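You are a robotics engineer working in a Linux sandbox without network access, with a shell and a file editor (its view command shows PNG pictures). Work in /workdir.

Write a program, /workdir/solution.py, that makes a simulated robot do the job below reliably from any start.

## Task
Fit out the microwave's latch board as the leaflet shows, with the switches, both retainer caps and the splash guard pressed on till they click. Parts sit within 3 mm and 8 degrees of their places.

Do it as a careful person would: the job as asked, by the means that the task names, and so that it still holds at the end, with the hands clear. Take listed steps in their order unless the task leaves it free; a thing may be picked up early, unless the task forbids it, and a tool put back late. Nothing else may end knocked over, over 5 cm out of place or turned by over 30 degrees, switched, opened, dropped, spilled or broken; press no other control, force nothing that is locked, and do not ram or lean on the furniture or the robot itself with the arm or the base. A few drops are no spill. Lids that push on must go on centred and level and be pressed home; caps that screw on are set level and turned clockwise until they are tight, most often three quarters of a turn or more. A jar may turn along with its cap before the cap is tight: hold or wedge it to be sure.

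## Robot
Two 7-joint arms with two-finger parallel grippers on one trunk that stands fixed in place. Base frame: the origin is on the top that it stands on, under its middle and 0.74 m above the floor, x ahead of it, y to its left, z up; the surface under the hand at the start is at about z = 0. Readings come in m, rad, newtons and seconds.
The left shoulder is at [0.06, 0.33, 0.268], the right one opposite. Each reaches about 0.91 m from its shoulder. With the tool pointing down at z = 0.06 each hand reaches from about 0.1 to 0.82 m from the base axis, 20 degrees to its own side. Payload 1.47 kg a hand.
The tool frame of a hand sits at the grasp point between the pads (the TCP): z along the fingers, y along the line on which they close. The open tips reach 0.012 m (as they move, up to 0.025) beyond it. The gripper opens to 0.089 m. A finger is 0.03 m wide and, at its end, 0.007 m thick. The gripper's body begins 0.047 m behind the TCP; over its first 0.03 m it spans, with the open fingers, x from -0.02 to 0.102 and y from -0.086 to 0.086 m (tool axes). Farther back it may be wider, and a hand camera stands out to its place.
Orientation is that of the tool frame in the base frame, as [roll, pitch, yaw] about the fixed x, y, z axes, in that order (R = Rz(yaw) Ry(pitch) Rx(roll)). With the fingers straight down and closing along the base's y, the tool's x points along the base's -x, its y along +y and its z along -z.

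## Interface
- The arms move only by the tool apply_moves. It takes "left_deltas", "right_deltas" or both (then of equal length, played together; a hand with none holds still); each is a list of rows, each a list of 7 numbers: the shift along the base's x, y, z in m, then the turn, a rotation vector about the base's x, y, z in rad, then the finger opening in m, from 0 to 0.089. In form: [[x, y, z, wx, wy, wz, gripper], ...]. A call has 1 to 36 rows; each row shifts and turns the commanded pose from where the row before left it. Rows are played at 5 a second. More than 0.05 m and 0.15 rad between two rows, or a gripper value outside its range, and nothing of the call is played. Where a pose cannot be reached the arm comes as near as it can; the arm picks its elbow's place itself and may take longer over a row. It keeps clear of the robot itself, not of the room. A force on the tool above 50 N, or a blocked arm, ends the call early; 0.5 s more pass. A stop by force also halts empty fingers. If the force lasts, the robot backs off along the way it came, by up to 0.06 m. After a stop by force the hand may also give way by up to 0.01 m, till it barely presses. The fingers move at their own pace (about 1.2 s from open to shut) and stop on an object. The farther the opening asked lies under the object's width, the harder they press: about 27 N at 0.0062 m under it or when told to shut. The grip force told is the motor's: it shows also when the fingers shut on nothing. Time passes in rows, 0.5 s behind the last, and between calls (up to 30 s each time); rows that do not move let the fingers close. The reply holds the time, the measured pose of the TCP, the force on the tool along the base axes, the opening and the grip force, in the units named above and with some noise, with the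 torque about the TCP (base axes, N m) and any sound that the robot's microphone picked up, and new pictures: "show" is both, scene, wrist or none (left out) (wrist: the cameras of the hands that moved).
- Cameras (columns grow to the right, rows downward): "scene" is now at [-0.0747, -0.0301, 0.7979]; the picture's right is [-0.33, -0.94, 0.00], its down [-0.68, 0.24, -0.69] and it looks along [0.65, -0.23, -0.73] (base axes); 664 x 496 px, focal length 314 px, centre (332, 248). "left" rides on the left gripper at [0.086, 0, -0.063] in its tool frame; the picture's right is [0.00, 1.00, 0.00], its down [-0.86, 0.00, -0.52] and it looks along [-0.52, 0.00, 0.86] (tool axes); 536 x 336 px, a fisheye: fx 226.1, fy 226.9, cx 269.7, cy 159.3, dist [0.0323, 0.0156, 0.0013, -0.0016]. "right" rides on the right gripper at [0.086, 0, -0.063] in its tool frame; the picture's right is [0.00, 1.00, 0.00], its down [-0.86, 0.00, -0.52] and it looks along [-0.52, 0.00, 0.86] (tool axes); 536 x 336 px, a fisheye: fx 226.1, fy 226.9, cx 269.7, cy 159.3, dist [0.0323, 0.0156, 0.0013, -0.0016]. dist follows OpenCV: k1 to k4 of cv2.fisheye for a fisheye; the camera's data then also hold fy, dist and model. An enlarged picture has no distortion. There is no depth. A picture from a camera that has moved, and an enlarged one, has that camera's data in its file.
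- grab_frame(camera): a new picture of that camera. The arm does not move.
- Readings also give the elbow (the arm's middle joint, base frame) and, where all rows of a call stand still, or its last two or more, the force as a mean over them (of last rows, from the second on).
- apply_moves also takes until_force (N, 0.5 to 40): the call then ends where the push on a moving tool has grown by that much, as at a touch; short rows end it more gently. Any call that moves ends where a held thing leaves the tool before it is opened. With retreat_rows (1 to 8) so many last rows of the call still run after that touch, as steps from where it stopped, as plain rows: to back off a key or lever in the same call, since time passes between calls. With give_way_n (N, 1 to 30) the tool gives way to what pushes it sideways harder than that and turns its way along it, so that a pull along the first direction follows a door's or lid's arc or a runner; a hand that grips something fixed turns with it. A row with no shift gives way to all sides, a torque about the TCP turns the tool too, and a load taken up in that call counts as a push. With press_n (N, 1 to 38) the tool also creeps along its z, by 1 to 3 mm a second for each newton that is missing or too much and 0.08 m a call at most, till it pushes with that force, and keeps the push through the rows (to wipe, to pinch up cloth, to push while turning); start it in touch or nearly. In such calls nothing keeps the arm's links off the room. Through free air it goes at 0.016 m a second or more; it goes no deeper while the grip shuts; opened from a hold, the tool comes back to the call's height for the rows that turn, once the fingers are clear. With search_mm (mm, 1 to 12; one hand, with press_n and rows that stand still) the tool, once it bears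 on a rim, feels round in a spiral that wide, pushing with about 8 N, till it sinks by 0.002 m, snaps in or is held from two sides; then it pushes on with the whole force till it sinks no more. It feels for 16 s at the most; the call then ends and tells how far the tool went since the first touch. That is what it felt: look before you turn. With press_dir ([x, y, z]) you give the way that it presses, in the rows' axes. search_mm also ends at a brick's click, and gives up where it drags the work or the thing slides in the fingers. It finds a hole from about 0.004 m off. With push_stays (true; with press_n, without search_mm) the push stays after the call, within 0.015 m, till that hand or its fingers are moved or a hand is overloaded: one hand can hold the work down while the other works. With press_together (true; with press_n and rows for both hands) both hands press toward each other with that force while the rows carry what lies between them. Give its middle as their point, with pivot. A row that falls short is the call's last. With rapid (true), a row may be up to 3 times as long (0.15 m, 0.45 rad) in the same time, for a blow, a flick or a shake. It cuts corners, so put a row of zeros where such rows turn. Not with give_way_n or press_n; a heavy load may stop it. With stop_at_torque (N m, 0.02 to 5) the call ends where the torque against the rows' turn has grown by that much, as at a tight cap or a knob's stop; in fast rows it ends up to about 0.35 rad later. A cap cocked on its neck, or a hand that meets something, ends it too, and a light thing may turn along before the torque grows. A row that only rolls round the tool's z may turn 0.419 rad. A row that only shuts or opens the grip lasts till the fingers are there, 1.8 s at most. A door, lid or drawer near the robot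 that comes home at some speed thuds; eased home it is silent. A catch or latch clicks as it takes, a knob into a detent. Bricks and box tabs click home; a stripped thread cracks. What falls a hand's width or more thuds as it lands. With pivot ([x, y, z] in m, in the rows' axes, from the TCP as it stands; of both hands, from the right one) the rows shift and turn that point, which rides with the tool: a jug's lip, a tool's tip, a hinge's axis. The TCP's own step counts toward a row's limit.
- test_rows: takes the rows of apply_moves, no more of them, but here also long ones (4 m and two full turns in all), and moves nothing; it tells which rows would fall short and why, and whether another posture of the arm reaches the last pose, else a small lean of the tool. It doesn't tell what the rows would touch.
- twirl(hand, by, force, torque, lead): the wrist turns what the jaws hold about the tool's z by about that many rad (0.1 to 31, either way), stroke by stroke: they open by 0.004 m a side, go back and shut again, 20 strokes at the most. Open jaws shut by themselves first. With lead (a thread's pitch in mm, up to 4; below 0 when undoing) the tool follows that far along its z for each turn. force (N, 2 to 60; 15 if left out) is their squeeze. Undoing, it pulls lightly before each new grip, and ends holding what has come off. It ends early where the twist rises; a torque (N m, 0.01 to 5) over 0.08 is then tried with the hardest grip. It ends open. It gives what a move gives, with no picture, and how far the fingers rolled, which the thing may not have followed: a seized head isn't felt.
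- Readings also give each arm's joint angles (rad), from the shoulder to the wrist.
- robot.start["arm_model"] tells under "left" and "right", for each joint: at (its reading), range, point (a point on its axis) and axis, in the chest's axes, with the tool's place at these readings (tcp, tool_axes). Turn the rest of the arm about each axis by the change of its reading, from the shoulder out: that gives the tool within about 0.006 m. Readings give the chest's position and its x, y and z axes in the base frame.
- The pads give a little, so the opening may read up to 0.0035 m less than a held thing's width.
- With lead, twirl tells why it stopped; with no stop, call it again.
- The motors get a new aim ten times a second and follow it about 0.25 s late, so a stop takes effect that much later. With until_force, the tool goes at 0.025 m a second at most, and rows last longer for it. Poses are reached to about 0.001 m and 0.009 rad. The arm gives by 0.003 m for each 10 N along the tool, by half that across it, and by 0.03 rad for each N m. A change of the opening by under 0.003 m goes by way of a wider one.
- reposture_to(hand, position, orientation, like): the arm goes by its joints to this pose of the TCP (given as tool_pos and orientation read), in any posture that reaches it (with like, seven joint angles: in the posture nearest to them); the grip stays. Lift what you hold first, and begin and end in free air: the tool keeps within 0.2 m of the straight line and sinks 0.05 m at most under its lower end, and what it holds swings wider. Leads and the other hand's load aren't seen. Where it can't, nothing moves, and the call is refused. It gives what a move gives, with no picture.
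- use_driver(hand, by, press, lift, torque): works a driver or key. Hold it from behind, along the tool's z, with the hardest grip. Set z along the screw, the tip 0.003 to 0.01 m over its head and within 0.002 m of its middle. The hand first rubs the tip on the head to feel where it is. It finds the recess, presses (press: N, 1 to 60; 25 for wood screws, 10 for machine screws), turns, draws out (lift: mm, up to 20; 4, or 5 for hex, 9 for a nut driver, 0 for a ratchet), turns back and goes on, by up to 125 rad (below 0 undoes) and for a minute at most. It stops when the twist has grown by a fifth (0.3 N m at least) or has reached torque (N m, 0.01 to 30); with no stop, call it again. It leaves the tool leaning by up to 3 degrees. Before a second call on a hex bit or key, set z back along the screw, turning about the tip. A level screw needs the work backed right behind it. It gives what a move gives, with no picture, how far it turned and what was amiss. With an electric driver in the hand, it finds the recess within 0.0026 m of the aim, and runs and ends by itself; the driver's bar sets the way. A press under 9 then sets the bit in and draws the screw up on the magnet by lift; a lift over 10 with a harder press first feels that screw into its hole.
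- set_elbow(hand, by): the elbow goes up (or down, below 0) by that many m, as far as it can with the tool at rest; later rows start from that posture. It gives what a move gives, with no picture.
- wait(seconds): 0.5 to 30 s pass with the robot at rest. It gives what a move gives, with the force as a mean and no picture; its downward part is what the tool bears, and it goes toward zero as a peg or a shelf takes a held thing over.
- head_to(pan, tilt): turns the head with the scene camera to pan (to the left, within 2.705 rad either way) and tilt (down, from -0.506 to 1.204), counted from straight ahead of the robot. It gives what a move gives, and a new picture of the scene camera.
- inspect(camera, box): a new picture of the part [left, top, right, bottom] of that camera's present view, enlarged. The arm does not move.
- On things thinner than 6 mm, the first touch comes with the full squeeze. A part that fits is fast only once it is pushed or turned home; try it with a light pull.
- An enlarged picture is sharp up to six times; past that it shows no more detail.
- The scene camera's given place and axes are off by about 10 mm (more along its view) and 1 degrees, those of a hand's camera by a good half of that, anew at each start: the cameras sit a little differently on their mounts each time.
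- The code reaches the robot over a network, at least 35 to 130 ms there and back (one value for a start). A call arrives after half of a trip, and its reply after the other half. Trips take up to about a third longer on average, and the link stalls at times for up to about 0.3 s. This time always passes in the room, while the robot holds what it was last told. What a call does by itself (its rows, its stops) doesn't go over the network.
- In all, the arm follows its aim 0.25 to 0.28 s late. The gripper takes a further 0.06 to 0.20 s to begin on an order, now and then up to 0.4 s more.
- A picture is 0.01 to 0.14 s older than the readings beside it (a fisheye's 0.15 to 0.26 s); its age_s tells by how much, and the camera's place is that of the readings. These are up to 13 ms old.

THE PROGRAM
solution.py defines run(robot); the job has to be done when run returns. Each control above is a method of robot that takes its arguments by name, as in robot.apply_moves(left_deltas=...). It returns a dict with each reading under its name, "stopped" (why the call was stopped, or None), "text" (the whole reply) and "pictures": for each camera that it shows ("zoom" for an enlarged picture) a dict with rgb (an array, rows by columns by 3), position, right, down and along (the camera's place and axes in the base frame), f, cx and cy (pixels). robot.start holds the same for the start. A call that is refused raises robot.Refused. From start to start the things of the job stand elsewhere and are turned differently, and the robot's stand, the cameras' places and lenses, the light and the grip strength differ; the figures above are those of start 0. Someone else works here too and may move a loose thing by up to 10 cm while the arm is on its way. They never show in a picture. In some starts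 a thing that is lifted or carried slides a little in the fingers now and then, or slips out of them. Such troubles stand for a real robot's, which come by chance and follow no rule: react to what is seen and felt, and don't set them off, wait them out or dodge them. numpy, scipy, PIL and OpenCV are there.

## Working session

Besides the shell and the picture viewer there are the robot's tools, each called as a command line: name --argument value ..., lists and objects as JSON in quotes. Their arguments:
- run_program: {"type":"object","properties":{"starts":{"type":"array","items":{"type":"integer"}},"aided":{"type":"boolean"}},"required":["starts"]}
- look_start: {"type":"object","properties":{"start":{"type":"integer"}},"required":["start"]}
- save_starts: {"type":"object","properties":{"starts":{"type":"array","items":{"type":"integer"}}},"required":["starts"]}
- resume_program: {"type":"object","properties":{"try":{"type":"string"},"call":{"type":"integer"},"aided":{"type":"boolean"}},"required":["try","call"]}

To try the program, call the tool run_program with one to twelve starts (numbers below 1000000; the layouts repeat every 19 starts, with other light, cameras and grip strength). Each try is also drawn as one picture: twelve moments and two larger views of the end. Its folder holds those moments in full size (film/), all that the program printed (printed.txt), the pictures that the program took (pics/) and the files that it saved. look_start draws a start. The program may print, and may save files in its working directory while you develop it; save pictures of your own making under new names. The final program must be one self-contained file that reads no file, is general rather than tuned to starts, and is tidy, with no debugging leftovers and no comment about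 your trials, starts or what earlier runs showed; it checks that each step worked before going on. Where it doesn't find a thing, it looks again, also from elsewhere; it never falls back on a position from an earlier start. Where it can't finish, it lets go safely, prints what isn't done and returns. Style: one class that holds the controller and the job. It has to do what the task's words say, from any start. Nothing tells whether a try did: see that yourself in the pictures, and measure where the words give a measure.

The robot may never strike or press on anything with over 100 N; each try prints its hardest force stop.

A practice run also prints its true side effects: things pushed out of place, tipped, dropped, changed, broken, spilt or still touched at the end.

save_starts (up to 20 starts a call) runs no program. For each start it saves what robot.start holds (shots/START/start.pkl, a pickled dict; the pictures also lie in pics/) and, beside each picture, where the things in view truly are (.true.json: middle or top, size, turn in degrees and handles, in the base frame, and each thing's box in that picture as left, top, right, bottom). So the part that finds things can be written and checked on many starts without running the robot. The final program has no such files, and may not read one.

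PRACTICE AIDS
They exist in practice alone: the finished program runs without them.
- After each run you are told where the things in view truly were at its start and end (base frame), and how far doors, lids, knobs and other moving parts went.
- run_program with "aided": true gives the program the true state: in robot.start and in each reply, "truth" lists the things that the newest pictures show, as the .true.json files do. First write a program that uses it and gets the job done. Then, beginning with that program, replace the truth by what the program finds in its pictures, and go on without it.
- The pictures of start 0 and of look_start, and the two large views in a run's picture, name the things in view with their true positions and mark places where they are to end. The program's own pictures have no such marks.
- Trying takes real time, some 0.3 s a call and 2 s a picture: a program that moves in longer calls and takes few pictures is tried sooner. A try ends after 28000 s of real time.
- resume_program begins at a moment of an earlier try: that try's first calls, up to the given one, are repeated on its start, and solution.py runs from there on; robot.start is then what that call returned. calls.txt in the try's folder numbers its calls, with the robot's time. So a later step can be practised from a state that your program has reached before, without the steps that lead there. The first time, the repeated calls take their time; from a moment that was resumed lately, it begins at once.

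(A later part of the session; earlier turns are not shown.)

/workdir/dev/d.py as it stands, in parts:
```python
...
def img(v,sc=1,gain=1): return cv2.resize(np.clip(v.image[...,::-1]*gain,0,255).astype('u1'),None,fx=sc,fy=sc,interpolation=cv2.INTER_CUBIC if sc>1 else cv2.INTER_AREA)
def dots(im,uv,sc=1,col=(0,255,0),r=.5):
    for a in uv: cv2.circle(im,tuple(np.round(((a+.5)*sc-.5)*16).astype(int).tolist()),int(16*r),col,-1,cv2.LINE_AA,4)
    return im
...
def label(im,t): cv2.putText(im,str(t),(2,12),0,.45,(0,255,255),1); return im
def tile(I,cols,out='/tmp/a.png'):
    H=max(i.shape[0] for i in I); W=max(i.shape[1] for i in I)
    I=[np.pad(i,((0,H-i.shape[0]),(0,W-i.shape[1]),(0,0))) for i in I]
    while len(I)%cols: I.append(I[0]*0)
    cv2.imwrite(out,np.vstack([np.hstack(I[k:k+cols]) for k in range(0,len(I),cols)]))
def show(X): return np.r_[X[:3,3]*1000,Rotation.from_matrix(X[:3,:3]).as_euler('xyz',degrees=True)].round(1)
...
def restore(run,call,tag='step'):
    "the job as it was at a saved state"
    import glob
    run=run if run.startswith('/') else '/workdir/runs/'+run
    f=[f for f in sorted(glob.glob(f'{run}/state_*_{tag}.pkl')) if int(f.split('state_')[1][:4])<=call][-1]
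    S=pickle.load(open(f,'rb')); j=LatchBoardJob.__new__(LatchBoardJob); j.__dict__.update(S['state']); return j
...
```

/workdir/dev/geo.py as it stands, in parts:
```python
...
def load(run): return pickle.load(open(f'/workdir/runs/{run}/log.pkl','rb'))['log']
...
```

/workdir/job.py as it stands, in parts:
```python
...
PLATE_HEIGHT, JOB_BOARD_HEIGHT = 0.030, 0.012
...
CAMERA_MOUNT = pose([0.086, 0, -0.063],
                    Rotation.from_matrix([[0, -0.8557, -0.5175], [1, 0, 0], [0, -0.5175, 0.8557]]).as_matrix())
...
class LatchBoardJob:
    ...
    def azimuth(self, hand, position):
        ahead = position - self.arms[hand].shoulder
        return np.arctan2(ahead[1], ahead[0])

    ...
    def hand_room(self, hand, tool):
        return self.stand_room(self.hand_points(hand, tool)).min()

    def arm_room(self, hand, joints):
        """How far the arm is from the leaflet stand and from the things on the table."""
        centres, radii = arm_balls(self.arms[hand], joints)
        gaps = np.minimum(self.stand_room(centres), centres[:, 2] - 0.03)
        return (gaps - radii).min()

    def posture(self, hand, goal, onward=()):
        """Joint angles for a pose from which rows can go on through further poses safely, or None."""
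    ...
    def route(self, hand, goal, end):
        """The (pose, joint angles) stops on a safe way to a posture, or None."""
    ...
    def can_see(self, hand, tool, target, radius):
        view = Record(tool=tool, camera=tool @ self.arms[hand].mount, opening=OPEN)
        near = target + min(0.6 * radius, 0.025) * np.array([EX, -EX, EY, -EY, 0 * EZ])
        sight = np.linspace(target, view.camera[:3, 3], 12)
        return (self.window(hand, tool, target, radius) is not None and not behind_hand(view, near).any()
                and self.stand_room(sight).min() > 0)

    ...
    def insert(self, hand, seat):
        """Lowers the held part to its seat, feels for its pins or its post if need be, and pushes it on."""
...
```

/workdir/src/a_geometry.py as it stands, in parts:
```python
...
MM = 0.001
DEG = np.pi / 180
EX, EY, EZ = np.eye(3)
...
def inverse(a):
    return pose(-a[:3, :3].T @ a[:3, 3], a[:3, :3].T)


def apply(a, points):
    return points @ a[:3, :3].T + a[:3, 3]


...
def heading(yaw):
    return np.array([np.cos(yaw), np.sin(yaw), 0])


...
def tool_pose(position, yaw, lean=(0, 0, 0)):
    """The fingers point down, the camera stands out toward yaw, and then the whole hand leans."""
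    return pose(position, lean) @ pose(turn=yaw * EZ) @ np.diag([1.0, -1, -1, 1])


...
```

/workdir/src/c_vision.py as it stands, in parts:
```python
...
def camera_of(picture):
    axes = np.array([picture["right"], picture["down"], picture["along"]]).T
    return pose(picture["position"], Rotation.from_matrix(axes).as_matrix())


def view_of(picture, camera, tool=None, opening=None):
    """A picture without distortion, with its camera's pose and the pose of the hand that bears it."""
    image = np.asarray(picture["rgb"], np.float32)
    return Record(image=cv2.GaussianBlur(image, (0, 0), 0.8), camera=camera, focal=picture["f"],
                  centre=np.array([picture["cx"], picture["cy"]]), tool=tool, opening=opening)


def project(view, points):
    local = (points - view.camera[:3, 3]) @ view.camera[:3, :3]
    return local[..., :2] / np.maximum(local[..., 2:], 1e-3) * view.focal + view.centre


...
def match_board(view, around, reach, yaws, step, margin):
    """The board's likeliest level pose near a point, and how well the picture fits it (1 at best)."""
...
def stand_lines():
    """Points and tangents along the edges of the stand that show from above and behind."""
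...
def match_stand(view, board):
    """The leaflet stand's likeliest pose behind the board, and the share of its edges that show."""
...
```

run_program --starts '[19,21,23,24,25,26,28,30,35,36,37]'

```text
start 19: the program ran to its end; ended at 899 s after 531 calls; force stops 0; side effects: none; picture: runs/020_start19/film.png
truly, at the start (base frame, m): yellow switch lever middle [0.513, -0.346, 0.013], turned 127.0 degrees; green switch lever middle [0.533, 0.094, 0.017], turned -178.0 degrees; black door switch middle [0.604, -0.098, 0.005], turned 47.0 degrees; red door switch middle [0.458, -0.271, 0.017], turned -44.0 degrees; blue door switch middle [0.417, 0.18, 0.005], turned -8.0 degrees; black retainer cap middle [0.605, 0.034, 0.006], turned 104.0 degrees; black retainer cap middle [0.455, 0.048, 0.018], turned 106.0 degrees; splash guard middle [0.496, -0.09, 0.026], turned -84.0 degrees; latch leaflet middle [0.224, -0.234, 0.133], turned 89.0 degrees; latch board middle [0.402, -0.11, 0.03], turned 90.0 degrees; latch job board middle [0.45, -0.11, 0.006], turned 90.0 degrees
truly, at the end (base frame, m): yellow switch lever middle [0.411, -0.161, 0.035], turned 89.0 degrees; green switch lever middle [0.411, -0.077, 0.035], turned 88.0 degrees; black door switch middle [0.388, -0.176, 0.035], turned 90.0 degrees; red door switch middle [0.388, -0.11, 0.035], turned 90.0 degrees; blue door switch middle [0.388, -0.044, 0.035], turned 90.0 degrees; black retainer cap middle [0.416, -0.077, 0.046], turned 119.0 degrees; black retainer cap middle [0.416, -0.15, 0.046], turned 22.0 degrees; splash guard middle [0.384, -0.11, 0.044], turned 90.0 degrees; latch leaflet middle [0.224, -0.234, 0.133], turned 89.0 degrees; blue work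 t-shirt middle [0.339, 0.821, 0.016]
[531 1518s] mounted 8 end; pictures 134 robot time 1334 t 899.1

start 21: the program ran to its end; ended at 527 s after 330 calls; force stops 0; side effects: none; picture: runs/020_start21/film.png
truly, at the start (base frame, m): yellow switch lever middle [0.429, -0.504, 0.005], turned -82.0 degrees; green switch lever middle [0.5, -0.103, 0.017], turned 105.0 degrees; black door switch middle [0.602, -0.327, 0.005], turned 166.0 degrees; red door switch middle [0.605, -0.404, 0.005], turned 9.0 degrees; blue door switch middle [0.304, -0.045, 0.005], turned 85.0 degrees; black retainer cap middle [0.604, -0.027, 0.006], turned 131.0 degrees; black retainer cap middle [0.536, 0.01, 0.018], turned -21.0 degrees; splash guard middle [0.552, -0.223, 0.021], turned 145.0 degrees; latch leaflet middle [0.224, -0.291, 0.133], turned 90.0 degrees; latch board middle [0.402, -0.21, 0.03], turned 90.0 degrees; latch job board middle [0.45, -0.21, 0.006], turned 90.0 degrees
truly, at the end (base frame, m): yellow switch lever middle [0.412, -0.261, 0.035], turned 90.0 degrees; green switch lever middle [0.412, -0.177, 0.035], turned 90.0 degrees; black door switch middle [0.388, -0.276, 0.035], turned 91.0 degrees; red door switch middle [0.388, -0.21, 0.035], turned 90.0 degrees; blue door switch middle [0.388, -0.144, 0.035], turned 90.0 degrees; black retainer cap middle [0.416, -0.177, 0.046], turned 51.0 degrees; black retainer cap middle [0.416, -0.25, 0.046], turned -101.0 degrees; splash guard middle [0.384, -0.21, 0.044], turned 90.0 degrees; latch leaflet middle [0.224, -0.291, 0.133], turned 90.0 degrees; blue work t-shirt middle [0.339, 0.721, 0.016]; latch board middle [0.402, -0.21, 0.03], turned 90.0 degrees; latch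 job board middle [0.45, -0.21, 0.006], turned 90.0 degrees
[330  946s] mounted 8 end; pictures 80 robot time 850 t 526.7

start 23: the program ran to its end; ended at 575 s after 334 calls; force stops 0; side effects: none; picture: runs/020_start23/film.png
truly, at the start (base frame, m): yellow switch lever middle [0.33, -0.028, 0.017], turned 90.0 degrees; green switch lever middle [0.515, 0.418, 0.005], turned -147.0 degrees; black door switch middle [0.408, -0.015, 0.017], turned 34.0 degrees; red door switch middle [0.557, 0.247, 0.005], turned -64.0 degrees; blue door switch middle [0.28, 0.44, 0.005], turned -137.0 degrees; black retainer cap middle [0.247, 0.291, 0.006], turned 75.0 degrees; black retainer cap middle [0.551, 0.047, 0.006], turned -124.0 degrees; splash guard middle [0.465, 0.14, 0.026], turned 90.0 degrees; latch board middle [0.352, 0.14, 0.03], turned 90.0 degrees; latch job board middle [0.4, 0.14, 0.006], turned 90.0 degrees; latch leaflet middle [0.159, 0.02, 0.133], turned 90.0 degrees
truly, at the end (base frame, m): yellow switch lever middle [0.362, 0.088, 0.035], turned 90.0 degrees; green switch lever middle [0.362, 0.173, 0.035], turned 89.0 degrees; black door switch middle [0.338, 0.075, 0.035], turned 90.0 degrees; red door switch middle [0.338, 0.141, 0.035], turned 90.0 degrees; blue door switch middle [0.338, 0.207, 0.035], turned 90.0 degrees; black retainer cap middle [0.366, 0.1, 0.046], turned 99.0 degrees; black retainer cap middle [0.366, 0.173, 0.046], turned -24.0 degrees; splash guard middle [0.334, 0.14, 0.044], turned 90.0 degrees
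[334 1629s] mounted 8 end; pictures 84 robot time 871 t 574.7

start 24: the program ran to its end; ended at 711 s after 398 calls; force stops 0; side effects: none; picture: runs/020_start24/film.png
truly, at the start (base frame, m): yellow switch lever middle [0.434, -0.14, 0.017], turned 1.0 degrees; green switch lever middle [0.562, 0.066, 0.005], turned -15.0 degrees; black door switch middle [0.571, -0.055, 0.005], turned -98.0 degrees; red door switch middle [0.54, -0.237, 0.005], turned 14.0 degrees; blue door switch middle [0.365, 0.337, 0.005], turned 133.0 degrees; black retainer cap middle [0.459, -0.046, 0.018], turned 124.0 degrees; black retainer cap middle [0.393, 0.286, 0.006], turned 147.0 degrees; splash guard middle [0.51, 0.207, 0.021], turned -128.0 degrees; latch board middle [0.352, 0.04, 0.03], turned 90.0 degrees; latch job board middle [0.4, 0.04, 0.006], turned 90.0 degrees; latch leaflet middle [0.169, -0.02, 0.133], turned 88.0 degrees
truly, at the end (base frame, m): yellow switch lever middle [0.362, -0.012, 0.035], turned 90.0 degrees; green switch lever middle [0.362, 0.073, 0.035], turned 90.0 degrees; black door switch middle [0.338, -0.026, 0.035], turned 90.0 degrees; red door switch middle [0.338, 0.04, 0.035], turned 90.0 degrees; blue door switch middle [0.338, 0.106, 0.035], turned 90.0 degrees; black retainer cap middle [0.366, 0.0, 0.046], turned 145.0 degrees; black retainer cap middle [0.366, 0.073, 0.046], turned 164.0 degrees; splash guard middle [0.334, 0.04, 0.044], turned 90.0 degrees
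[398 1171s] mounted 8 end; pictures 96 robot time 1071 t 711.4

start 25: the program ran to its end; ended at 636 s after 395 calls; force stops 0; side effects: none; picture: runs/020_start25/film.png
truly, at the start (base frame, m): yellow switch lever middle [0.558, -0.247, 0.017], turned -13.0 degrees; green switch lever middle [0.345, 0.187, 0.005], turned 126.0 degrees; black door switch middle [0.61, -0.298, 0.005], turned -131.0 degrees; red door switch middle [0.543, -0.072, 0.017], turned -142.0 degrees; blue door switch middle [0.569, 0.002, 0.013], turned 159.0 degrees; black retainer cap middle [0.587, 0.088, 0.006], turned 94.0 degrees; black retainer cap middle [0.456, 0.171, 0.006], turned 93.0 degrees; splash guard middle [0.595, -0.127, 0.014], turned 94.0 degrees; latch leaflet middle [0.223, -0.148, 0.133], turned 91.0 degrees; latch board middle [0.402, -0.11, 0.03], turned 90.0 degrees; latch job board middle [0.45, -0.11, 0.006], turned 90.0 degrees
truly, at the end (base frame, m): yellow switch lever middle [0.411, -0.161, 0.035], turned 90.0 degrees; green switch lever middle [0.411, -0.077, 0.035], turned 90.0 degrees; black door switch middle [0.388, -0.176, 0.035], turned 90.0 degrees; red door switch middle [0.388, -0.11, 0.035], turned 90.0 degrees; blue door switch middle [0.388, -0.044, 0.035], turned 90.0 degrees; black retainer cap middle [0.416, -0.077, 0.046], turned 52.0 degrees; black retainer cap middle [0.416, -0.15, 0.046], turned -32.0 degrees; splash guard middle [0.384, -0.11, 0.044], turned 90.0 degrees; blue work t-shirt middle [0.339, 0.821, 0.016]; latch leaflet middle [0.223, -0.148, 0.133], turned 91.0 degrees
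[395 1151s] mounted 8 end; pictures 101 robot time 999 t 636.0

start 26: the program ran to its end; ended at 643 s after 379 calls; force stops 0; side effects: none; picture: runs/020_start26/film.png
truly, at the start (base frame, m): yellow switch lever middle [0.571, 0.1, 0.005], turned -57.0 degrees; green switch lever middle [0.507, 0.299, 0.011], turned -103.0 degrees; black door switch middle [0.363, -0.257, 0.005], turned 148.0 degrees; red door switch middle [0.462, 0.038, 0.017], turned -122.0 degrees; blue door switch middle [0.368, 0.332, 0.005], turned -12.0 degrees; black retainer cap middle [0.56, 0.152, 0.006], turned -99.0 degrees; black retainer cap middle [0.541, 0.198, 0.006], turned -55.0 degrees; splash guard middle [0.53, -0.187, 0.014], turned -98.0 degrees; latch job board middle [0.4, 0.04, 0.006], turned 90.0 degrees; latch board middle [0.352, 0.04, 0.03], turned 90.0 degrees; latch leaflet middle [0.168, 0.004, 0.133], turned 91.0 degrees
truly, at the end (base frame, m): yellow switch lever middle [0.362, -0.012, 0.035], turned 90.0 degrees; green switch lever middle [0.361, 0.073, 0.035], turned 90.0 degrees; black door switch middle [0.338, -0.026, 0.035], turned 90.0 degrees; red door switch middle [0.338, 0.04, 0.035], turned 90.0 degrees; blue door switch middle [0.338, 0.106, 0.035], turned 90.0 degrees; black retainer cap middle [0.366, 0.0, 0.046], turned -135.0 degrees; black retainer cap middle [0.366, 0.073, 0.046], turned -173.0 degrees; splash guard middle [0.334, 0.04, 0.044], turned 90.0 degrees
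[379 1177s] mounted 8 end; pictures 91 robot time 1047 t 642.7

start 28: the program ran to its end; ended at 583 s after 363 calls; force stops 0; side effects: none; picture: runs/020_start28/film.png
truly, at the start (base frame, m): yellow switch lever middle [0.54, -0.307, 0.017], turned -96.0 degrees; green switch lever middle [0.583, -0.115, 0.012], turned -178.0 degrees; black door switch middle [0.547, -0.248, 0.017], turned 154.0 degrees; red door switch middle [0.535, -0.385, 0.005], turned 71.0 degrees; blue door switch middle [0.35, 0.133, 0.01], turned -124.0 degrees; black retainer cap middle [0.448, 0.099, 0.018], turned 46.0 degrees; black retainer cap middle [0.61, 0.15, 0.006], turned -34.0 degrees; splash guard middle [0.515, -0.11, 0.026], turned 90.0 degrees; latch leaflet middle [0.221, -0.256, 0.133], turned 92.0 degrees; latch board middle [0.402, -0.11, 0.03], turned 90.0 degrees; latch job board middle [0.45, -0.11, 0.006], turned 90.0 degrees
truly, at the end (base frame, m): yellow switch lever middle [0.411, -0.162, 0.035], turned 87.0 degrees; green switch lever middle [0.411, -0.077, 0.035], turned 89.0 degrees; black door switch middle [0.388, -0.176, 0.035], turned 90.0 degrees; red door switch middle [0.388, -0.11, 0.035], turned 90.0 degrees; blue door switch middle [0.388, -0.044, 0.035], turned 90.0 degrees; black retainer cap middle [0.416, -0.15, 0.046], turned -18.0 degrees; black retainer cap middle [0.416, -0.077, 0.046], turned -119.0 degrees; splash guard middle [0.384, -0.11, 0.044], turned 90.0 degrees; latch leaflet middle [0.221, -0.256, 0.133], turned 92.0 degrees; blue work t-shirt middle [0.339, 0.821, 0.016]
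[363 1065s] mounted 8 end; pictures 92 robot time 947 t 583.1

start 30: the program ran to its end; ended at 519 s after 314 calls; force stops 0; side effects: none; picture: runs/020_start30/film.png
truly, at the start (base frame, m): yellow switch lever middle [0.607, -0.234, 0.005], turned -68.0 degrees; green switch lever middle [0.501, -0.075, 0.017], turned -65.0 degrees; black door switch middle [0.465, -0.483, 0.017], turned 176.0 degrees; red door switch middle [0.538, -0.402, 0.017], turned -152.0 degrees; blue door switch middle [0.374, -0.068, 0.017], turned -108.0 degrees; black retainer cap middle [0.486, 0.012, 0.006], turned -118.0 degrees; black retainer cap middle [0.315, -0.069, 0.006], turned 139.0 degrees; splash guard middle [0.515, -0.26, 0.026], turned 90.0 degrees; latch leaflet middle [0.22, -0.361, 0.133], turned 89.0 degrees; latch board middle [0.402, -0.26, 0.03], turned 90.0 degrees; latch job board middle [0.45, -0.26, 0.006], turned 90.0 degrees
truly, at the end (base frame, m): yellow switch lever middle [0.412, -0.312, 0.035], turned 90.0 degrees; green switch lever middle [0.411, -0.227, 0.035], turned 89.0 degrees; black door switch middle [0.388, -0.326, 0.035], turned 90.0 degrees; red door switch middle [0.388, -0.26, 0.035], turned 91.0 degrees; blue door switch middle [0.388, -0.194, 0.035], turned 90.0 degrees; black retainer cap middle [0.416, -0.227, 0.046], turned -47.0 degrees; black retainer cap middle [0.416, -0.3, 0.046], turned -159.0 degrees; splash guard middle [0.384, -0.26, 0.044], turned 90.0 degrees; latch leaflet middle [0.22, -0.361, 0.133], turned 89.0 degrees; blue work t-shirt middle [0.339, 0.671, 0.016]; latch board middle [0.402, -0.26, 0.03], turned 90.0 degrees; latch job board middle [0.45, -0.26, 0.006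], turned 90.0 degrees
[314  972s] mounted 8 end; pictures 78 robot time 856 t 518.8

start 35: the program ran to its end; ended at 625 s after 378 calls; force stops 0; side effects: none; picture: runs/020_start35/film.png
truly, at the start (base frame, m): yellow switch lever middle [0.564, -0.297, 0.015], turned -177.0 degrees; green switch lever middle [0.599, -0.003, 0.005], turned 120.0 degrees; black door switch middle [0.462, -0.495, 0.005], turned -24.0 degrees; red door switch middle [0.36, -0.392, 0.017], turned 146.0 degrees; blue door switch middle [0.362, 0.089, 0.005], turned 98.0 degrees; black retainer cap middle [0.623, -0.296, 0.006], turned 26.0 degrees; black retainer cap middle [0.517, -0.226, 0.018], turned -33.0 degrees; splash guard middle [0.577, -0.167, 0.014], turned -107.0 degrees; latch board middle [0.402, -0.21, 0.03], turned 90.0 degrees; latch job board middle [0.45, -0.21, 0.006], turned 90.0 degrees; latch leaflet middle [0.222, -0.324, 0.133], turned 92.0 degrees
truly, at the end (base frame, m): yellow switch lever middle [0.411, -0.261, 0.035], turned 89.0 degrees; green switch lever middle [0.412, -0.177, 0.035], turned 90.0 degrees; black door switch middle [0.388, -0.276, 0.035], turned 90.0 degrees; red door switch middle [0.388, -0.209, 0.035], turned 90.0 degrees; blue door switch middle [0.388, -0.143, 0.035], turned 90.0 degrees; black retainer cap middle [0.416, -0.25, 0.046], turned 47.0 degrees; black retainer cap middle [0.416, -0.177, 0.046], turned -103.0 degrees; splash guard middle [0.384, -0.21, 0.044], turned 90.0 degrees; latch leaflet middle [0.222, -0.324, 0.133], turned 92.0 degrees; blue work t-shirt middle [0.339, 0.721, 0.016]; latch board middle [0.402, -0.21, 0.03], turned 90.0 degrees; latch job board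 middle [0.45, -0.21, 0.006], turned 90.0 degrees
[378 1121s] mounted 8 end; pictures 94 robot time 977 t 625.2

start 36: the program ran to its end; ended at 579 s after 347 calls; force stops 0; side effects: none; picture: runs/020_start36/film.png
truly, at the start (base frame, m): yellow switch lever middle [0.57, -0.412, 0.017], turned -157.0 degrees; green switch lever middle [0.507, -0.213, 0.017], turned 35.0 degrees; black door switch middle [0.356, -0.442, 0.013], turned -96.0 degrees; red door switch middle [0.509, -0.119, 0.017], turned 37.0 degrees; blue door switch middle [0.308, 0.043, 0.005], turned -125.0 degrees; black retainer cap middle [0.62, -0.227, 0.006], turned 134.0 degrees; black retainer cap middle [0.549, -0.146, 0.018], turned -1.0 degrees; splash guard middle [0.608, -0.054, 0.014], turned 82.0 degrees; latch board middle [0.402, -0.21, 0.03], turned 90.0 degrees; latch job board middle [0.45, -0.21, 0.006], turned 90.0 degrees; latch leaflet middle [0.22, -0.302, 0.133], turned 91.0 degrees
truly, at the end (base frame, m): yellow switch lever middle [0.412, -0.262, 0.035], turned 90.0 degrees; green switch lever middle [0.412, -0.177, 0.035], turned 90.0 degrees; black door switch middle [0.388, -0.275, 0.035], turned 90.0 degrees; red door switch middle [0.388, -0.209, 0.035], turned 90.0 degrees; blue door switch middle [0.388, -0.143, 0.035], turned 90.0 degrees; black retainer cap middle [0.416, -0.25, 0.046], turned 92.0 degrees; black retainer cap middle [0.416, -0.177, 0.046], turned -100.0 degrees; splash guard middle [0.384, -0.21, 0.044], turned 91.0 degrees; latch leaflet middle [0.22, -0.302, 0.133], turned 91.0 degrees; blue work t-shirt middle [0.339, 0.721, 0.016]; latch board middle [0.402, -0.21, 0.03], turned 90.0 degrees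; latch job board middle [0.45, -0.21, 0.006], turned 90.0 degrees
[347 1074s] mounted 8 end; pictures 86 robot time 936 t 579.0

start 37: the program ran to its end; ended at 624 s after 380 calls; force stops 0; side effects: none; picture: runs/020_start37/film.png
truly, at the start (base frame, m): yellow switch lever middle [0.535, -0.105, 0.005], turned -143.0 degrees; green switch lever middle [0.528, 0.379, 0.005], turned 154.0 degrees; black door switch middle [0.492, 0.128, 0.017], turned 119.0 degrees; red door switch middle [0.333, -0.104, 0.005], turned 132.0 degrees; blue door switch middle [0.539, 0.267, 0.005], turned -31.0 degrees; black retainer cap middle [0.536, 0.024, 0.006], turned 112.0 degrees; black retainer cap middle [0.278, 0.398, 0.006], turned -49.0 degrees; splash guard middle [0.433, 0.211, 0.026], turned -91.0 degrees; latch job board middle [0.4, 0.14, 0.006], turned 90.0 degrees; latch board middle [0.352, 0.14, 0.03], turned 90.0 degrees; latch leaflet middle [0.169, 0.036, 0.133], turned 88.0 degrees
truly, at the end (base frame, m): yellow switch lever middle [0.362, 0.088, 0.035], turned 90.0 degrees; green switch lever middle [0.361, 0.173, 0.035], turned 90.0 degrees; black door switch middle [0.338, 0.074, 0.035], turned 90.0 degrees; red door switch middle [0.338, 0.14, 0.035], turned 90.0 degrees; blue door switch middle [0.338, 0.206, 0.035], turned 90.0 degrees; black retainer cap middle [0.366, 0.173, 0.046], turned -128.0 degrees; black retainer cap middle [0.366, 0.1, 0.046], turned 109.0 degrees; splash guard middle [0.334, 0.14, 0.044], turned 90.0 degrees
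[380 1169s] mounted 8 end; pictures 94 robot time 1028 t 624.4
```

```bash
cd /workdir; N=40 python dev/sum.py 020
```

```text
##### 020_start19
[172 539s] tplan yellow right w=14.1 open=24.1 pick [ 108.7 -228.7 9.3] lean 9 put [ 116.5 -158.1 12.3] lean 10 4.9s
[329 1014s] tplan cap left w=14.8 open=24.8 pick [207.7 155.9 -1.7] lean 60 put [ 105.2 -141.2 11.4] lean 9 3.1s
 REFUSED reposture_to left [ 0.6 -0.1 0.2] it found no way there; nothing moved
Trouble after 6 of 8 steps: the left arm has no safe way
[383 1155s] tplan cap right w=14.8 open=24.8 pick [ 95. -151.2 10.2] lean 60 put [ 116.2 -152.8 11.4] lean 8 1.9s
[428 1270s] search guard 6 [ 94.4 19.7 -18.2 -0. -0. -174.2] merit 0.78 lead 0.04
[446 1313s] tplan cap left w=14.8 open=24.8 pick [ 96.9 -158.2 14.3] lean 47 put [ 104.8 -141.7 11.9] lean 9 1.9s
[518 1487s] load guard w 6.1 held [-0.4 0.4 41.5] seen-held [-0.4 -0.3 3. -0.4 -0. 0.1] support 0.54
##### 020_start21
[111 340s] tplan blue right w=17.9 open=28.0 pick [-97.5 174.3 -2.2] lean 0 put [ 115. -122.6 9.8] lean 0 3.1s
##### 020_start23
Trouble after 0 of 8 steps: the right camera does not see the board
[ 45 865s] mount 3 [ 0.3 -2. -5.1 0.1 0.3 -0.1] zoom 1.0000 miss 0.38 board [352. 139.8 30. -0. 0. 0.1]
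[321 1599s] load guard w 6.1 held [-0.4 0.4 41.4] seen-held [-0.1 0.4 -2.3 1.9 -0. 0.1] support 0.52
##### 020_start24
[256 748s] tplan cap left w=14.8 open=24.8 pick [ 31.7 255. -1.7] lean 60 put [ 46.9 149.1 11.5] lean 8 2.6s
[291 867s] tplan cap right w=14.8 open=24.8 pick [ 24.6 160.3 10.3] lean 1 put [ 36.1 144.7 11.6] lean 60 1.1s
Trouble after 6 of 8 steps: it is not between the fingers
##### 020_start25
[147 488s] tplan blue right w=17.9 open=28.0 pick [170.9 114.3 6.2] lean 17 put [109.9 -49.8 11.4] lean 5 3.4s
[328 975s] search cap 3 [ 184.6 198.1 -29.9 0. 0. -119.1] merit 0.61 lead 0.01
[337 998s] search cap 6 [184.4 198.3 -29.9 0. -0. -37.7] merit 0.76 lead 0.07
##### 020_start26
[269 852s] tplan cap left w=14.8 open=24.8 pick [181.7 170.2 -1.8] lean 60 put [114.2 78.5 11.4] lean 8 3.3s
[296 944s] tplan cap right w=14.8 open=24.8 pick [90.1 93.1 10.2] lean 8 put [100.3 72.9 11.5] lean 61 1.2s
[367 1148s] load guard w 6.1 held [ 0.2 0.4 41.5] seen-held [-0.9 0.5 2.5 1.8 -0. 0.1] support 0.53
##### 020_start28
[ 85 284s] load red w 18.1 held [-2.6 -1. 26.6] seen-held [ 0.2 0.9 1.8 0.9 0. -0.1] support 0.72
[127 387s] tplan blue right w=17.9 open=28.0 pick [-47.4 249.8 -2.2] lean 5 put [ 70.6 -154.7 9.9] lean 4 2.6s
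[351 1037s] load guard w 5.9 held [ 0.3 0.4 41.8] seen-held [-0.6 0.2 5.1 1.4 -0. 0.2] support 0.50
##### 020_start30
[291 911s] search guard 6 [113.4 -0.1 -18.2 0. -0. 0.1] merit 0.77 lead 0.10
##### 020_start35
Trouble after 1 of 8 steps: it is not between the fingers
[193 592s] tplan yellow right w=14.1 open=24.1 pick [155.8 -83.1 10.5] lean 8 put [ 85.4 -117.7 12.5] lean 14 2.6s
##### 020_start36
[154 497s] tplan yellow right w=6.2 open=11.2 pick [ 190.6 -184.9 2.4] lean 37 put [ 124.6 -121.7 14. ] lean 40 2.2s
[325 1007s] search guard 6 [205.6 156.8 -30.2 0. -0. -8. ] merit 0.75 lead 0.04
[335 1042s] load guard w 6.0 held [ 0.1 0.4 41.7] seen-held [-0.3 -0.7 -2.9 -0.6 -0. -0.7] support 0.52
##### 020_start37
[ 84 303s] tplan red left w=17.9 open=28.0 pick [ -14. -250.9 -2.3] lean 0 put [ 62.3 258.6 -2.3] lean 0 4.1s
Trouble after 2 of 8 steps: it is not between the fingers
[299 936s] load cap w 14.9 held [-1.7 0. 27.3] seen-held [ 0.2 -1.2 -0.6 -3.1 -0.1 0.1] support 0.62
[367 1136s] load guard w 6.1 held [-1.3 0.4 41.9] seen-held [-0.7 0.4 4.6 1.7 0. 0.3] support 0.53
```

View /workdir/runs/020_start19/film.png

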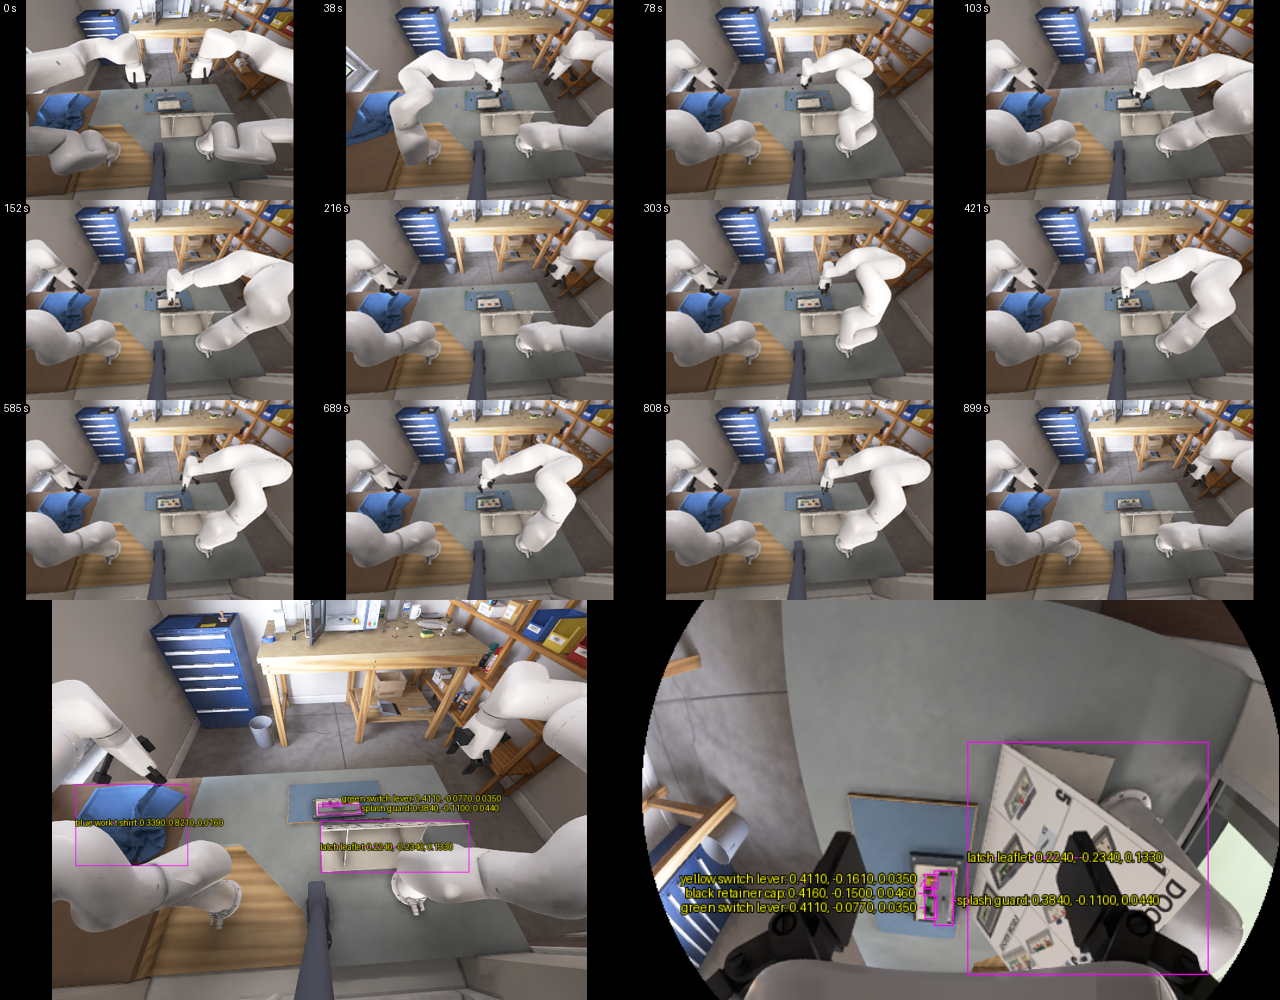

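```bash
cd /workdir && head -12 runs/020_start23/trace.txt | cut -c1-200; head -50 runs/020_start23/calls.txt | tr '\n' ';'; echo; echo; grep -n -A22 "tplan cap left w=14.8 open=24.8 pick \[207" runs/020_start19/trace.txt | cut -c1-220; for s in 19 28 37 36; do grep -A7 "load guard" runs/020_start$s/trace.txt | cut -c1-200; done
```

```text
[ 18   70s] mount 5 [-1.1  4.6  1.   0.1  0.   0.4] zoom 1.0001 miss 0.28 board [352.1 139.9  29.9  -0.   -0.    0.1]
Trouble after 0 of 8 steps: the right camera does not see the board
[ 35  826s] mount 5 [-1.1  4.7  0.9  0.1  0.   0.4] zoom 1.0004 miss 0.28 board [352.  139.8  30.   -0.    0.    0.1]
[ 45  865s] mount 3 [ 0.3 -2.  -5.1  0.1  0.3 -0.1] zoom 1.0000 miss 0.38 board [352.  139.8  30.   -0.    0.    0.1]
[ 48  876s] ===== black
[ 50  882s] survey grey[113,1]/6087 green[167,282]/928 red[209,114]/599 blue[-68,305]/454 yellow[-19,-169]/398 black[54,-157]/581 black[-106,151]/204 black[201,-92]/183 black?[-78,292]/102
[ 59  909s]   search black 3 [  51.8 -157.   -18.     0.     0.   -56.2] merit 0.86 lead 0.08
[ 59  910s]   search cap 3 [  53.8 -150.5   -6.6 -118.7    0.  -120.6] merit 0.38 lead 0.02
[ 59  910s] mplan black left w=17.9 open=28.0 pick [  54.  -156.7    9.3] lean 0 put [-14.1 -68.   27.2] lean 0 0.1s
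[ 69  939s]   load black w 18.2 held [-2.1 -1.  26.3] seen-held [-0.   0.1  0.5 -0.3 -0.   0.3] support 0.78
[ 70  942s] insert seat [337.9  71.8  55.9 180.   -0.3  89.8]
      #71 apply l n=16 d=[ -0.   -0.5 -32. ] g=10.0 {'until_force': 3} -> p=[337.9  71.9  56.4] F=[ 1.4 -1.3 -1.8] w=18.2/23.1 snap t hand): the force on the tool changed by as much as was a
1 1.1 s head_to;2 8.6 s reposture_to;3 11.6 s reposture_to;4 13.2 s reposture_to;5 14.3 s wait;6 14.3 s inspect;7 17.1 s reposture_to;8 18.2 s wait;9 18.2 s inspect;10 19.4 s reposture_to;11 20.5 s wait;12 20.6 s inspect;13 21.8 s reposture_to;14 22.8 s wait;15 22.9 s inspect;16 25.8 s reposture_to;17 26.9 s wait;18 26.9 s inspect;19 35.6 s reposture_to;20 66.7 s head_to;21 71.0 s reposture_to;22 72.0 s wait;23 72.1 s inspect;24 75.0 s reposture_to;25 76.0 s wait;26 76.1 s inspect;27 77.3 s reposture_to;28 78.4 s wait;29 78.5 s inspect;30 79.6 s reposture_to;31 80.6 s wait;32 80.7 s inspect;33 83.4 s reposture_to;34 84.5 s wait;35 84.5 s inspect;36 92.8 s reposture_to;37 95.9 s reposture_to;38 97.0 s wait;39 97.0 s inspect;40 100.9 s reposture_to;41 101.9 s wait;42 102.0 s inspect;43 105.1 s reposture_to;44 106.2 s wait;45 106.2 s inspect;46 112.2 s reposture_to;47 112.2 s inspect;48 112.3 s inspect;49 113.6 s inspect;50 113.7 s inspect;

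76:[329 1014s] tplan cap left w=14.8 open=24.8 pick [207.7 155.9  -1.7] lean 60 put [ 105.2 -141.2   11.4] lean 9 3.1s
77-      REFUSED reposture_to left [ 0.6 -0.1  0.2] it found no way there; nothing moved
78-Trouble after 6 of 8 steps: the left arm has no safe way
79-      #340 apply l n=36 d=[   0.     0.  -106.9] g=6.8 {'until_force': 2} -> p=[ 514.7 -240.9   41.2] F=[-0.1 -0.1  0.4] w=14.5/21.0  t hand): the force on the tool changed by as much as was a
80-      #341 apply l n=36 d=[   0.     0.2 -107.1] g=6.8 {'until_force': 2} -> p=[ 514.6 -240.7   41.2] F=[0.  0.2 0.9] w=14.5/20.8   hand): the force on the tool changed by as much as was as
81-[347 1067s] survey grey[96,19]/5152 black?[102,18]/529 black[109,-146]/240 black?[-60,-24]/74
82-[356 1089s]   search cap 3 [ 105.9 -143.5   -6.5  180.    -0.  -174.8] merit 0.75 lead 0.10
83-[356 1089s] mplan cap NONE 0.0s
84-[365 1111s]   search guard 3 [  94.7   19.7  -18.2   -0.    -0.  -174.3] merit 0.79 lead 0.05
85-[365 1111s] mplan cap NONE 0.0s
86-[374 1133s]   search cap 3 [  95.1    2.3   -5.1 -109.8   -0.    95.5] merit 0.27 lead 0.00
87-[374 1133s] mplan cap NONE 0.0s
88-[383 1154s]   search cap 3 none
89-[383 1154s] mplan cap NONE 0.0s
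90-[383 1155s] tplan cap right w=14.8 open=24.8 pick [  95.  -151.2   10.2] lean 60 put [ 116.2 -152.8   11.4] lean 8 1.9s
91-      #394 apply r n=19 d=[ -1.9  -1.4 -54. ] g=6.8 {'until_force': 2} -> p=[ 520.3 -263.8   40.6] F=[-0.1  1.3  0.1] w=14.6/21.5  ht hand): the force on the tool changed by as much as was 
92-[400 1205s] survey grey[96,19]/5196 black?[102,18]/522 black[110,-159]/222 black?[-60,-25]/86
93-[410 1222s]   search cap 3 [ 110.2 -155.9  -10.6  -86.8   -0.    99.6] merit 0.72 lead 0.09
94-[410 1222s] mplan cap NONE 0.0s
95-[419 1242s]   search guard 3 [  94.4   19.8  -18.2   -0.    -0.  -174.2] merit 0.82 lead 0.03
96-[428 1270s]   search guard 6 [  94.4   19.7  -18.2   -0.    -0.  -174.2] merit 0.78 lead 0.04
97-[428 1270s] mplan cap NONE 0.0s
98-[437 1294s]   search cap 3 [  88.3    4.3   -9.3  -62.8    0.  -101.6] merit 0.23 lead 0.00
[518 1487s]   load guard w 6.1 held [-0.4  0.4 41.5] seen-held [-0.4 -0.3  3.  -0.4 -0.   0.1] support 0.54
[519 1489s] insert seat [ 384.6 -110.    68.4 -180.    -0.4   90.3]
      #520 apply r n=16 d=[  0.1   0.4 -31.5] g=0.0 {'until_force': 3} -> p=[ 384.9 -110.    80.9] F=[-0.2  0.2  0.9] w=6.1/27.2  t hand): the force on the tool changed by as much as was a
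      #521 apply r n=3 d=[0. 0. 0.] g=0.0 {'press_n': 8, 'search_mm': 3} -> p=[ 383.9 -109.9   71.2] F=[ 0.  -0.5 -0.1] w=6.1/27.0 snap t hand): it sank and bears again, or is held from two side
[530 1516s] in place guard 2 [-0.4  0.3  0.2 -0.1 -0.1  0.4] support 0.69 clicks 1
[351 1037s]   load guard w 5.9 held [ 0.3  0.4 41.8] seen-held [-0.6  0.2  5.1  1.4 -0.   0.2] support 0.50
[352 1040s] insert seat [ 384.3 -110.9   71.6  180.    -1.    90. ]
      #353 apply r n=16 d=[  0.2   0.1 -31.7] g=0.0 {'until_force': 3} -> p=[ 383.9 -110.4   71.9] F=[ 1.   2.6 -2.7] w=5.9/21.1 snap ht hand): the force on the tool changed by as much as was 
[362 1063s] in place guard 2 [-0.2  0.1  0.5  0.1 -0.4 -0. ] support 0.65 clicks 1
[367 1136s]   load guard w 6.1 held [-1.3  0.4 41.9] seen-held [-0.7  0.4  4.6  1.7  0.   0.3] support 0.53
[368 1138s] insert seat [ 334.4  141.    71.5 -180.    -0.2   90.5]
      #369 apply l n=17 d=[  0.1   0.4 -32.1] g=0.0 {'until_force': 3} -> p=[334.3 140.9  81.3] F=[-1.3  0.4 -1.3] w=6.1/27.6  t hand): the force on the tool changed by as much as was a
      #370 apply l n=3 d=[0. 0. 0.] g=0.0 {'press_n': 8, 'search_mm': 3} -> p=[333.9 141.3  71.5] F=[-0.1 -0.2  0.4] w=6.1/27.4 snap  hand): it sank and bears again, or is held from two sides
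[379 1167s] in place guard 2 [-0.6 -0.   0.6  0.  -0.1  0.4] support 0.71 clicks 1
[335 1042s]   load guard w 6.0 held [ 0.1  0.4 41.7] seen-held [-0.3 -0.7 -2.9 -0.6 -0.  -0.7] support 0.52
[336 1044s] insert seat [ 384.2 -210.2   74.7 -180.    -0.7   90.5]
      #337 apply r n=17 d=[  0.3   0.6 -32.3] g=0.0 {'until_force': 3} -> p=[ 384.1 -209.9   74.4] F=[ 0.   2.6 -0.6] w=6.0/27.2 snap ht hand): the force on the tool changed by as much as was 
[346 1071s] in place guard 2 [-0.6 -0.2  0.2 -0.1 -0.1  0.7] support 0.66 clicks 1
```

```bash
cd /workdir && cat > /tmp/g.py <<'E'
import sys; sys.path.insert(0,'/workdir/dev')
from d import *
j=restore('020_start23',48); L=pickle.load(open('runs/020_start23/log.pkl','rb'))
for n in (1,2,18,19,35,36,37): print(n,L[n-1][0],L[n-1][1].get('hand'),np.array(L[n-1][2]['right_tool_pos']),np.array(L[n-1][2]['right_joint angles']))
j.readings=L[18][2]; hand='right'; arm=j.arms[hand]; arm.mount=CAMERA_MOUNT
print('stand',show(j.stand),'board',show(j.board))
target=j.board[:3,3]; a=j.azimuth(hand,target); ahead=heading(a); left=np.cross(EZ,ahead)
for lift in (0,.015):
  for shift,yaw in [(0.12 * EZ + 0.03 * left, -2.0),(0.13 * EZ + 0.03 * ahead, 0.0),(0.12 * EZ - 0.03 * left, 2.0)]:
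    tool=tool_pose(target+shift+lift*EZ,a+yaw); t=time.time()
    end=j.posture(hand,tool)
    print(lift,yaw,j.can_see(hand,tool,target,.14),round(j.hand_room(hand,tool),3),end, None if end is None else (round(j.arm_room(hand,end),3), (lambda r: r and [np.round(s[0][:3,3],2) for s in r])(j.route(hand,tool,end))),round(time.time()-t,1))
E
python /tmp/g.py
```

```text
1 head_to None [ 0.55 -0.33  0.22] [-1.31  0.67  1.59  1.94 -0.7   1.3  -2.63]
2 reposture_to right [0.44 0.15 0.33] [ 0.88  0.54  0.04  1.01 -0.02  1.59 -2.09]Traceback (most recent call last):
  File "/tmp/g.py", line 4, in <module>
    for n in (1,2,18,19,35,36,37): print(n,L[n-1][0],L[n-1][1].get('hand'),np.array(L[n-1][2]['right_tool_pos']),np.array(L[n-1][2]['right_joint angles']))
                                                                                    ~~~~~~~~~^^^^^^^^^^^^^^^^^^
KeyError: 'right_tool_pos'
```

```bash
cd /workdir && sed -i 's/for n in (1,2,18,19,35,36,37)/for n in (1,2,3,4,19,36,37)/; s/np.array(L\[n-1\]\[2\]\[.right_joint angles.\]))/np.array(L[n-1][2]["right_joint angles"]),np.array(L[n-1][2]["left_tool_pos"]))/' /tmp/g.py && python /tmp/g.py
```

```text
1 head_to None [ 0.55 -0.33  0.22] [-1.31  0.67  1.59  1.94 -0.7   1.3  -2.63] [0.36 0.29 0.34]
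2 reposture_to right [0.44 0.15 0.33] [ 0.88  0.54  0.04  1.01 -0.02  1.59 -2.09] [0.36 0.29 0.34]
3 reposture_to right [ 0.38 -0.5   0.3 ] [-0.48 -0.4  -0.01  2.23 -0.01  1.31 -2.09] [0.36 0.29 0.34]
4 reposture_to left [ 0.38 -0.5   0.3 ] [-0.48 -0.4  -0.01  2.23 -0.01  1.31 -2.09] [0.37 0.18 0.15]
19 reposture_to left [ 0.38 -0.5   0.3 ] [-0.48 -0.4  -0.01  2.22 -0.01  1.31 -2.09] [0.38 0.5  0.3 ]
36 reposture_to left [ 0.38 -0.5   0.3 ] [-0.47 -0.4  -0.01  2.22 -0.01  1.31 -2.09] [0.38 0.5  0.3 ]
37 reposture_to right [0.38 0.12 0.17] [ 0.92  0.34  0.05  1.79 -0.01  1.02 -2.05] [0.38 0.5  0.3 ]
stand [253.2  19.7   0.   -0.    0.    1.3] board [352.  139.8  30.   -0.    0.    0.1]
0 -2.0 True 0.083 [ 1.07  0.35 -0.    1.81  0.    0.98  2.05] (np.float64(0.077), [array([0.33, 0.16, 0.15])]) 0.1
0 0.0 True 0.124 [ 1.02  0.44  0.    1.66 -0.    1.05  0.  ] (np.float64(0.073), [array([0.37, 0.17, 0.16])]) 0.0
0 2.0 True 0.117 [ 0.96  0.35  0.    1.81 -0.    0.98 -2.05] (np.float64(0.075), [array([0.38, 0.12, 0.15])]) 0.0
0.015 -2.0 True 0.09 [ 1.07  0.34 -0.    1.79  0.    1.01  2.05] (np.float64(0.077), [array([0.33, 0.16, 0.17])]) 0.1
0.015 0.0 True 0.131 [ 1.02  0.42  0.    1.64 -0.    1.08  0.  ] (np.float64(0.074), [array([0.37, 0.17, 0.18])]) 0.0
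0.015 2.0 True 0.125 [ 0.96  0.34  0.    1.79 -0.    1.01 -2.05] (np.float64(0.076), [array([0.38, 0.12, 0.17])]) 0.0
```

```bash
cd /workdir && ls runs/020_start23/pics | head -8; cat > dev/t_stand.py <<'E'
import sys; sys.path.insert(0,'/workdir/dev')
from d import *
import re
from PIL import Image
def pic(f):
    p=json.load(open(f[:-4]+'.json')); p['rgb']=np.array(Image.open(f).convert('RGB')); return p
def first(run,k=0):
    fs=[f for f in sorted(glob.glob(run+'/pics/*_scene.png')) if not f.endswith('000_scene.png')]
    return pic(fs[k])
def find(p):
    view=view_of(p,camera_of(p))
    score, board = match_board(view, [0.45, 0, PLATE_HEIGHT], 0.45, np.arange(-180, 180, 6) * DEG, 5 * MM, 0.06)
    yaws = np.arctan2(board[1, 0], board[0, 0]) + np.arange(-5, 5.1, 0.5) * DEG
    _, board = match_board(view, board[:3, 3], 0.02, yaws, 2 * MM, 0.03)
    shown, stand = match_stand(view, board)
    return view,score,board,shown,stand
if __name__=='__main__':
    I=[]
    for run in sorted(r for a in sys.argv[1:] for r in glob.glob(f'/workdir/runs/{a}*')):
        view,score,board,shown,stand=find(first(run))
        print(run.split('/')[-1],f'{score:.2f} {shown:.2f}',show(board),show(inverse(board)@stand))
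        I.append(label(dots(img(view),project(view,apply(stand,stand_lines()[0])),r=1),run.split('/')[-1]))
    tile(I[:6],min(3,len(I)))
E
python dev/t_stand.py 020_start23 020_start37; python dev/t_stand.py 020_start23 >/dev/null
```

```text
000_left.json
000_left.png
000_right.json
000_right.png
000_scene.json
000_scene.png
001_scene.json
001_scene.png
020_start23 0.79 0.81 [357.9 153.1  30.    0.    0.   -1.5] [-101.  -120.   -30.     0.     0.     0.7]
020_start37 0.74 0.71 [372.9 148.1  30.    0.    0.   -2. ] [ -93.  -117.3  -30.     0.     0.    -0.7]
```

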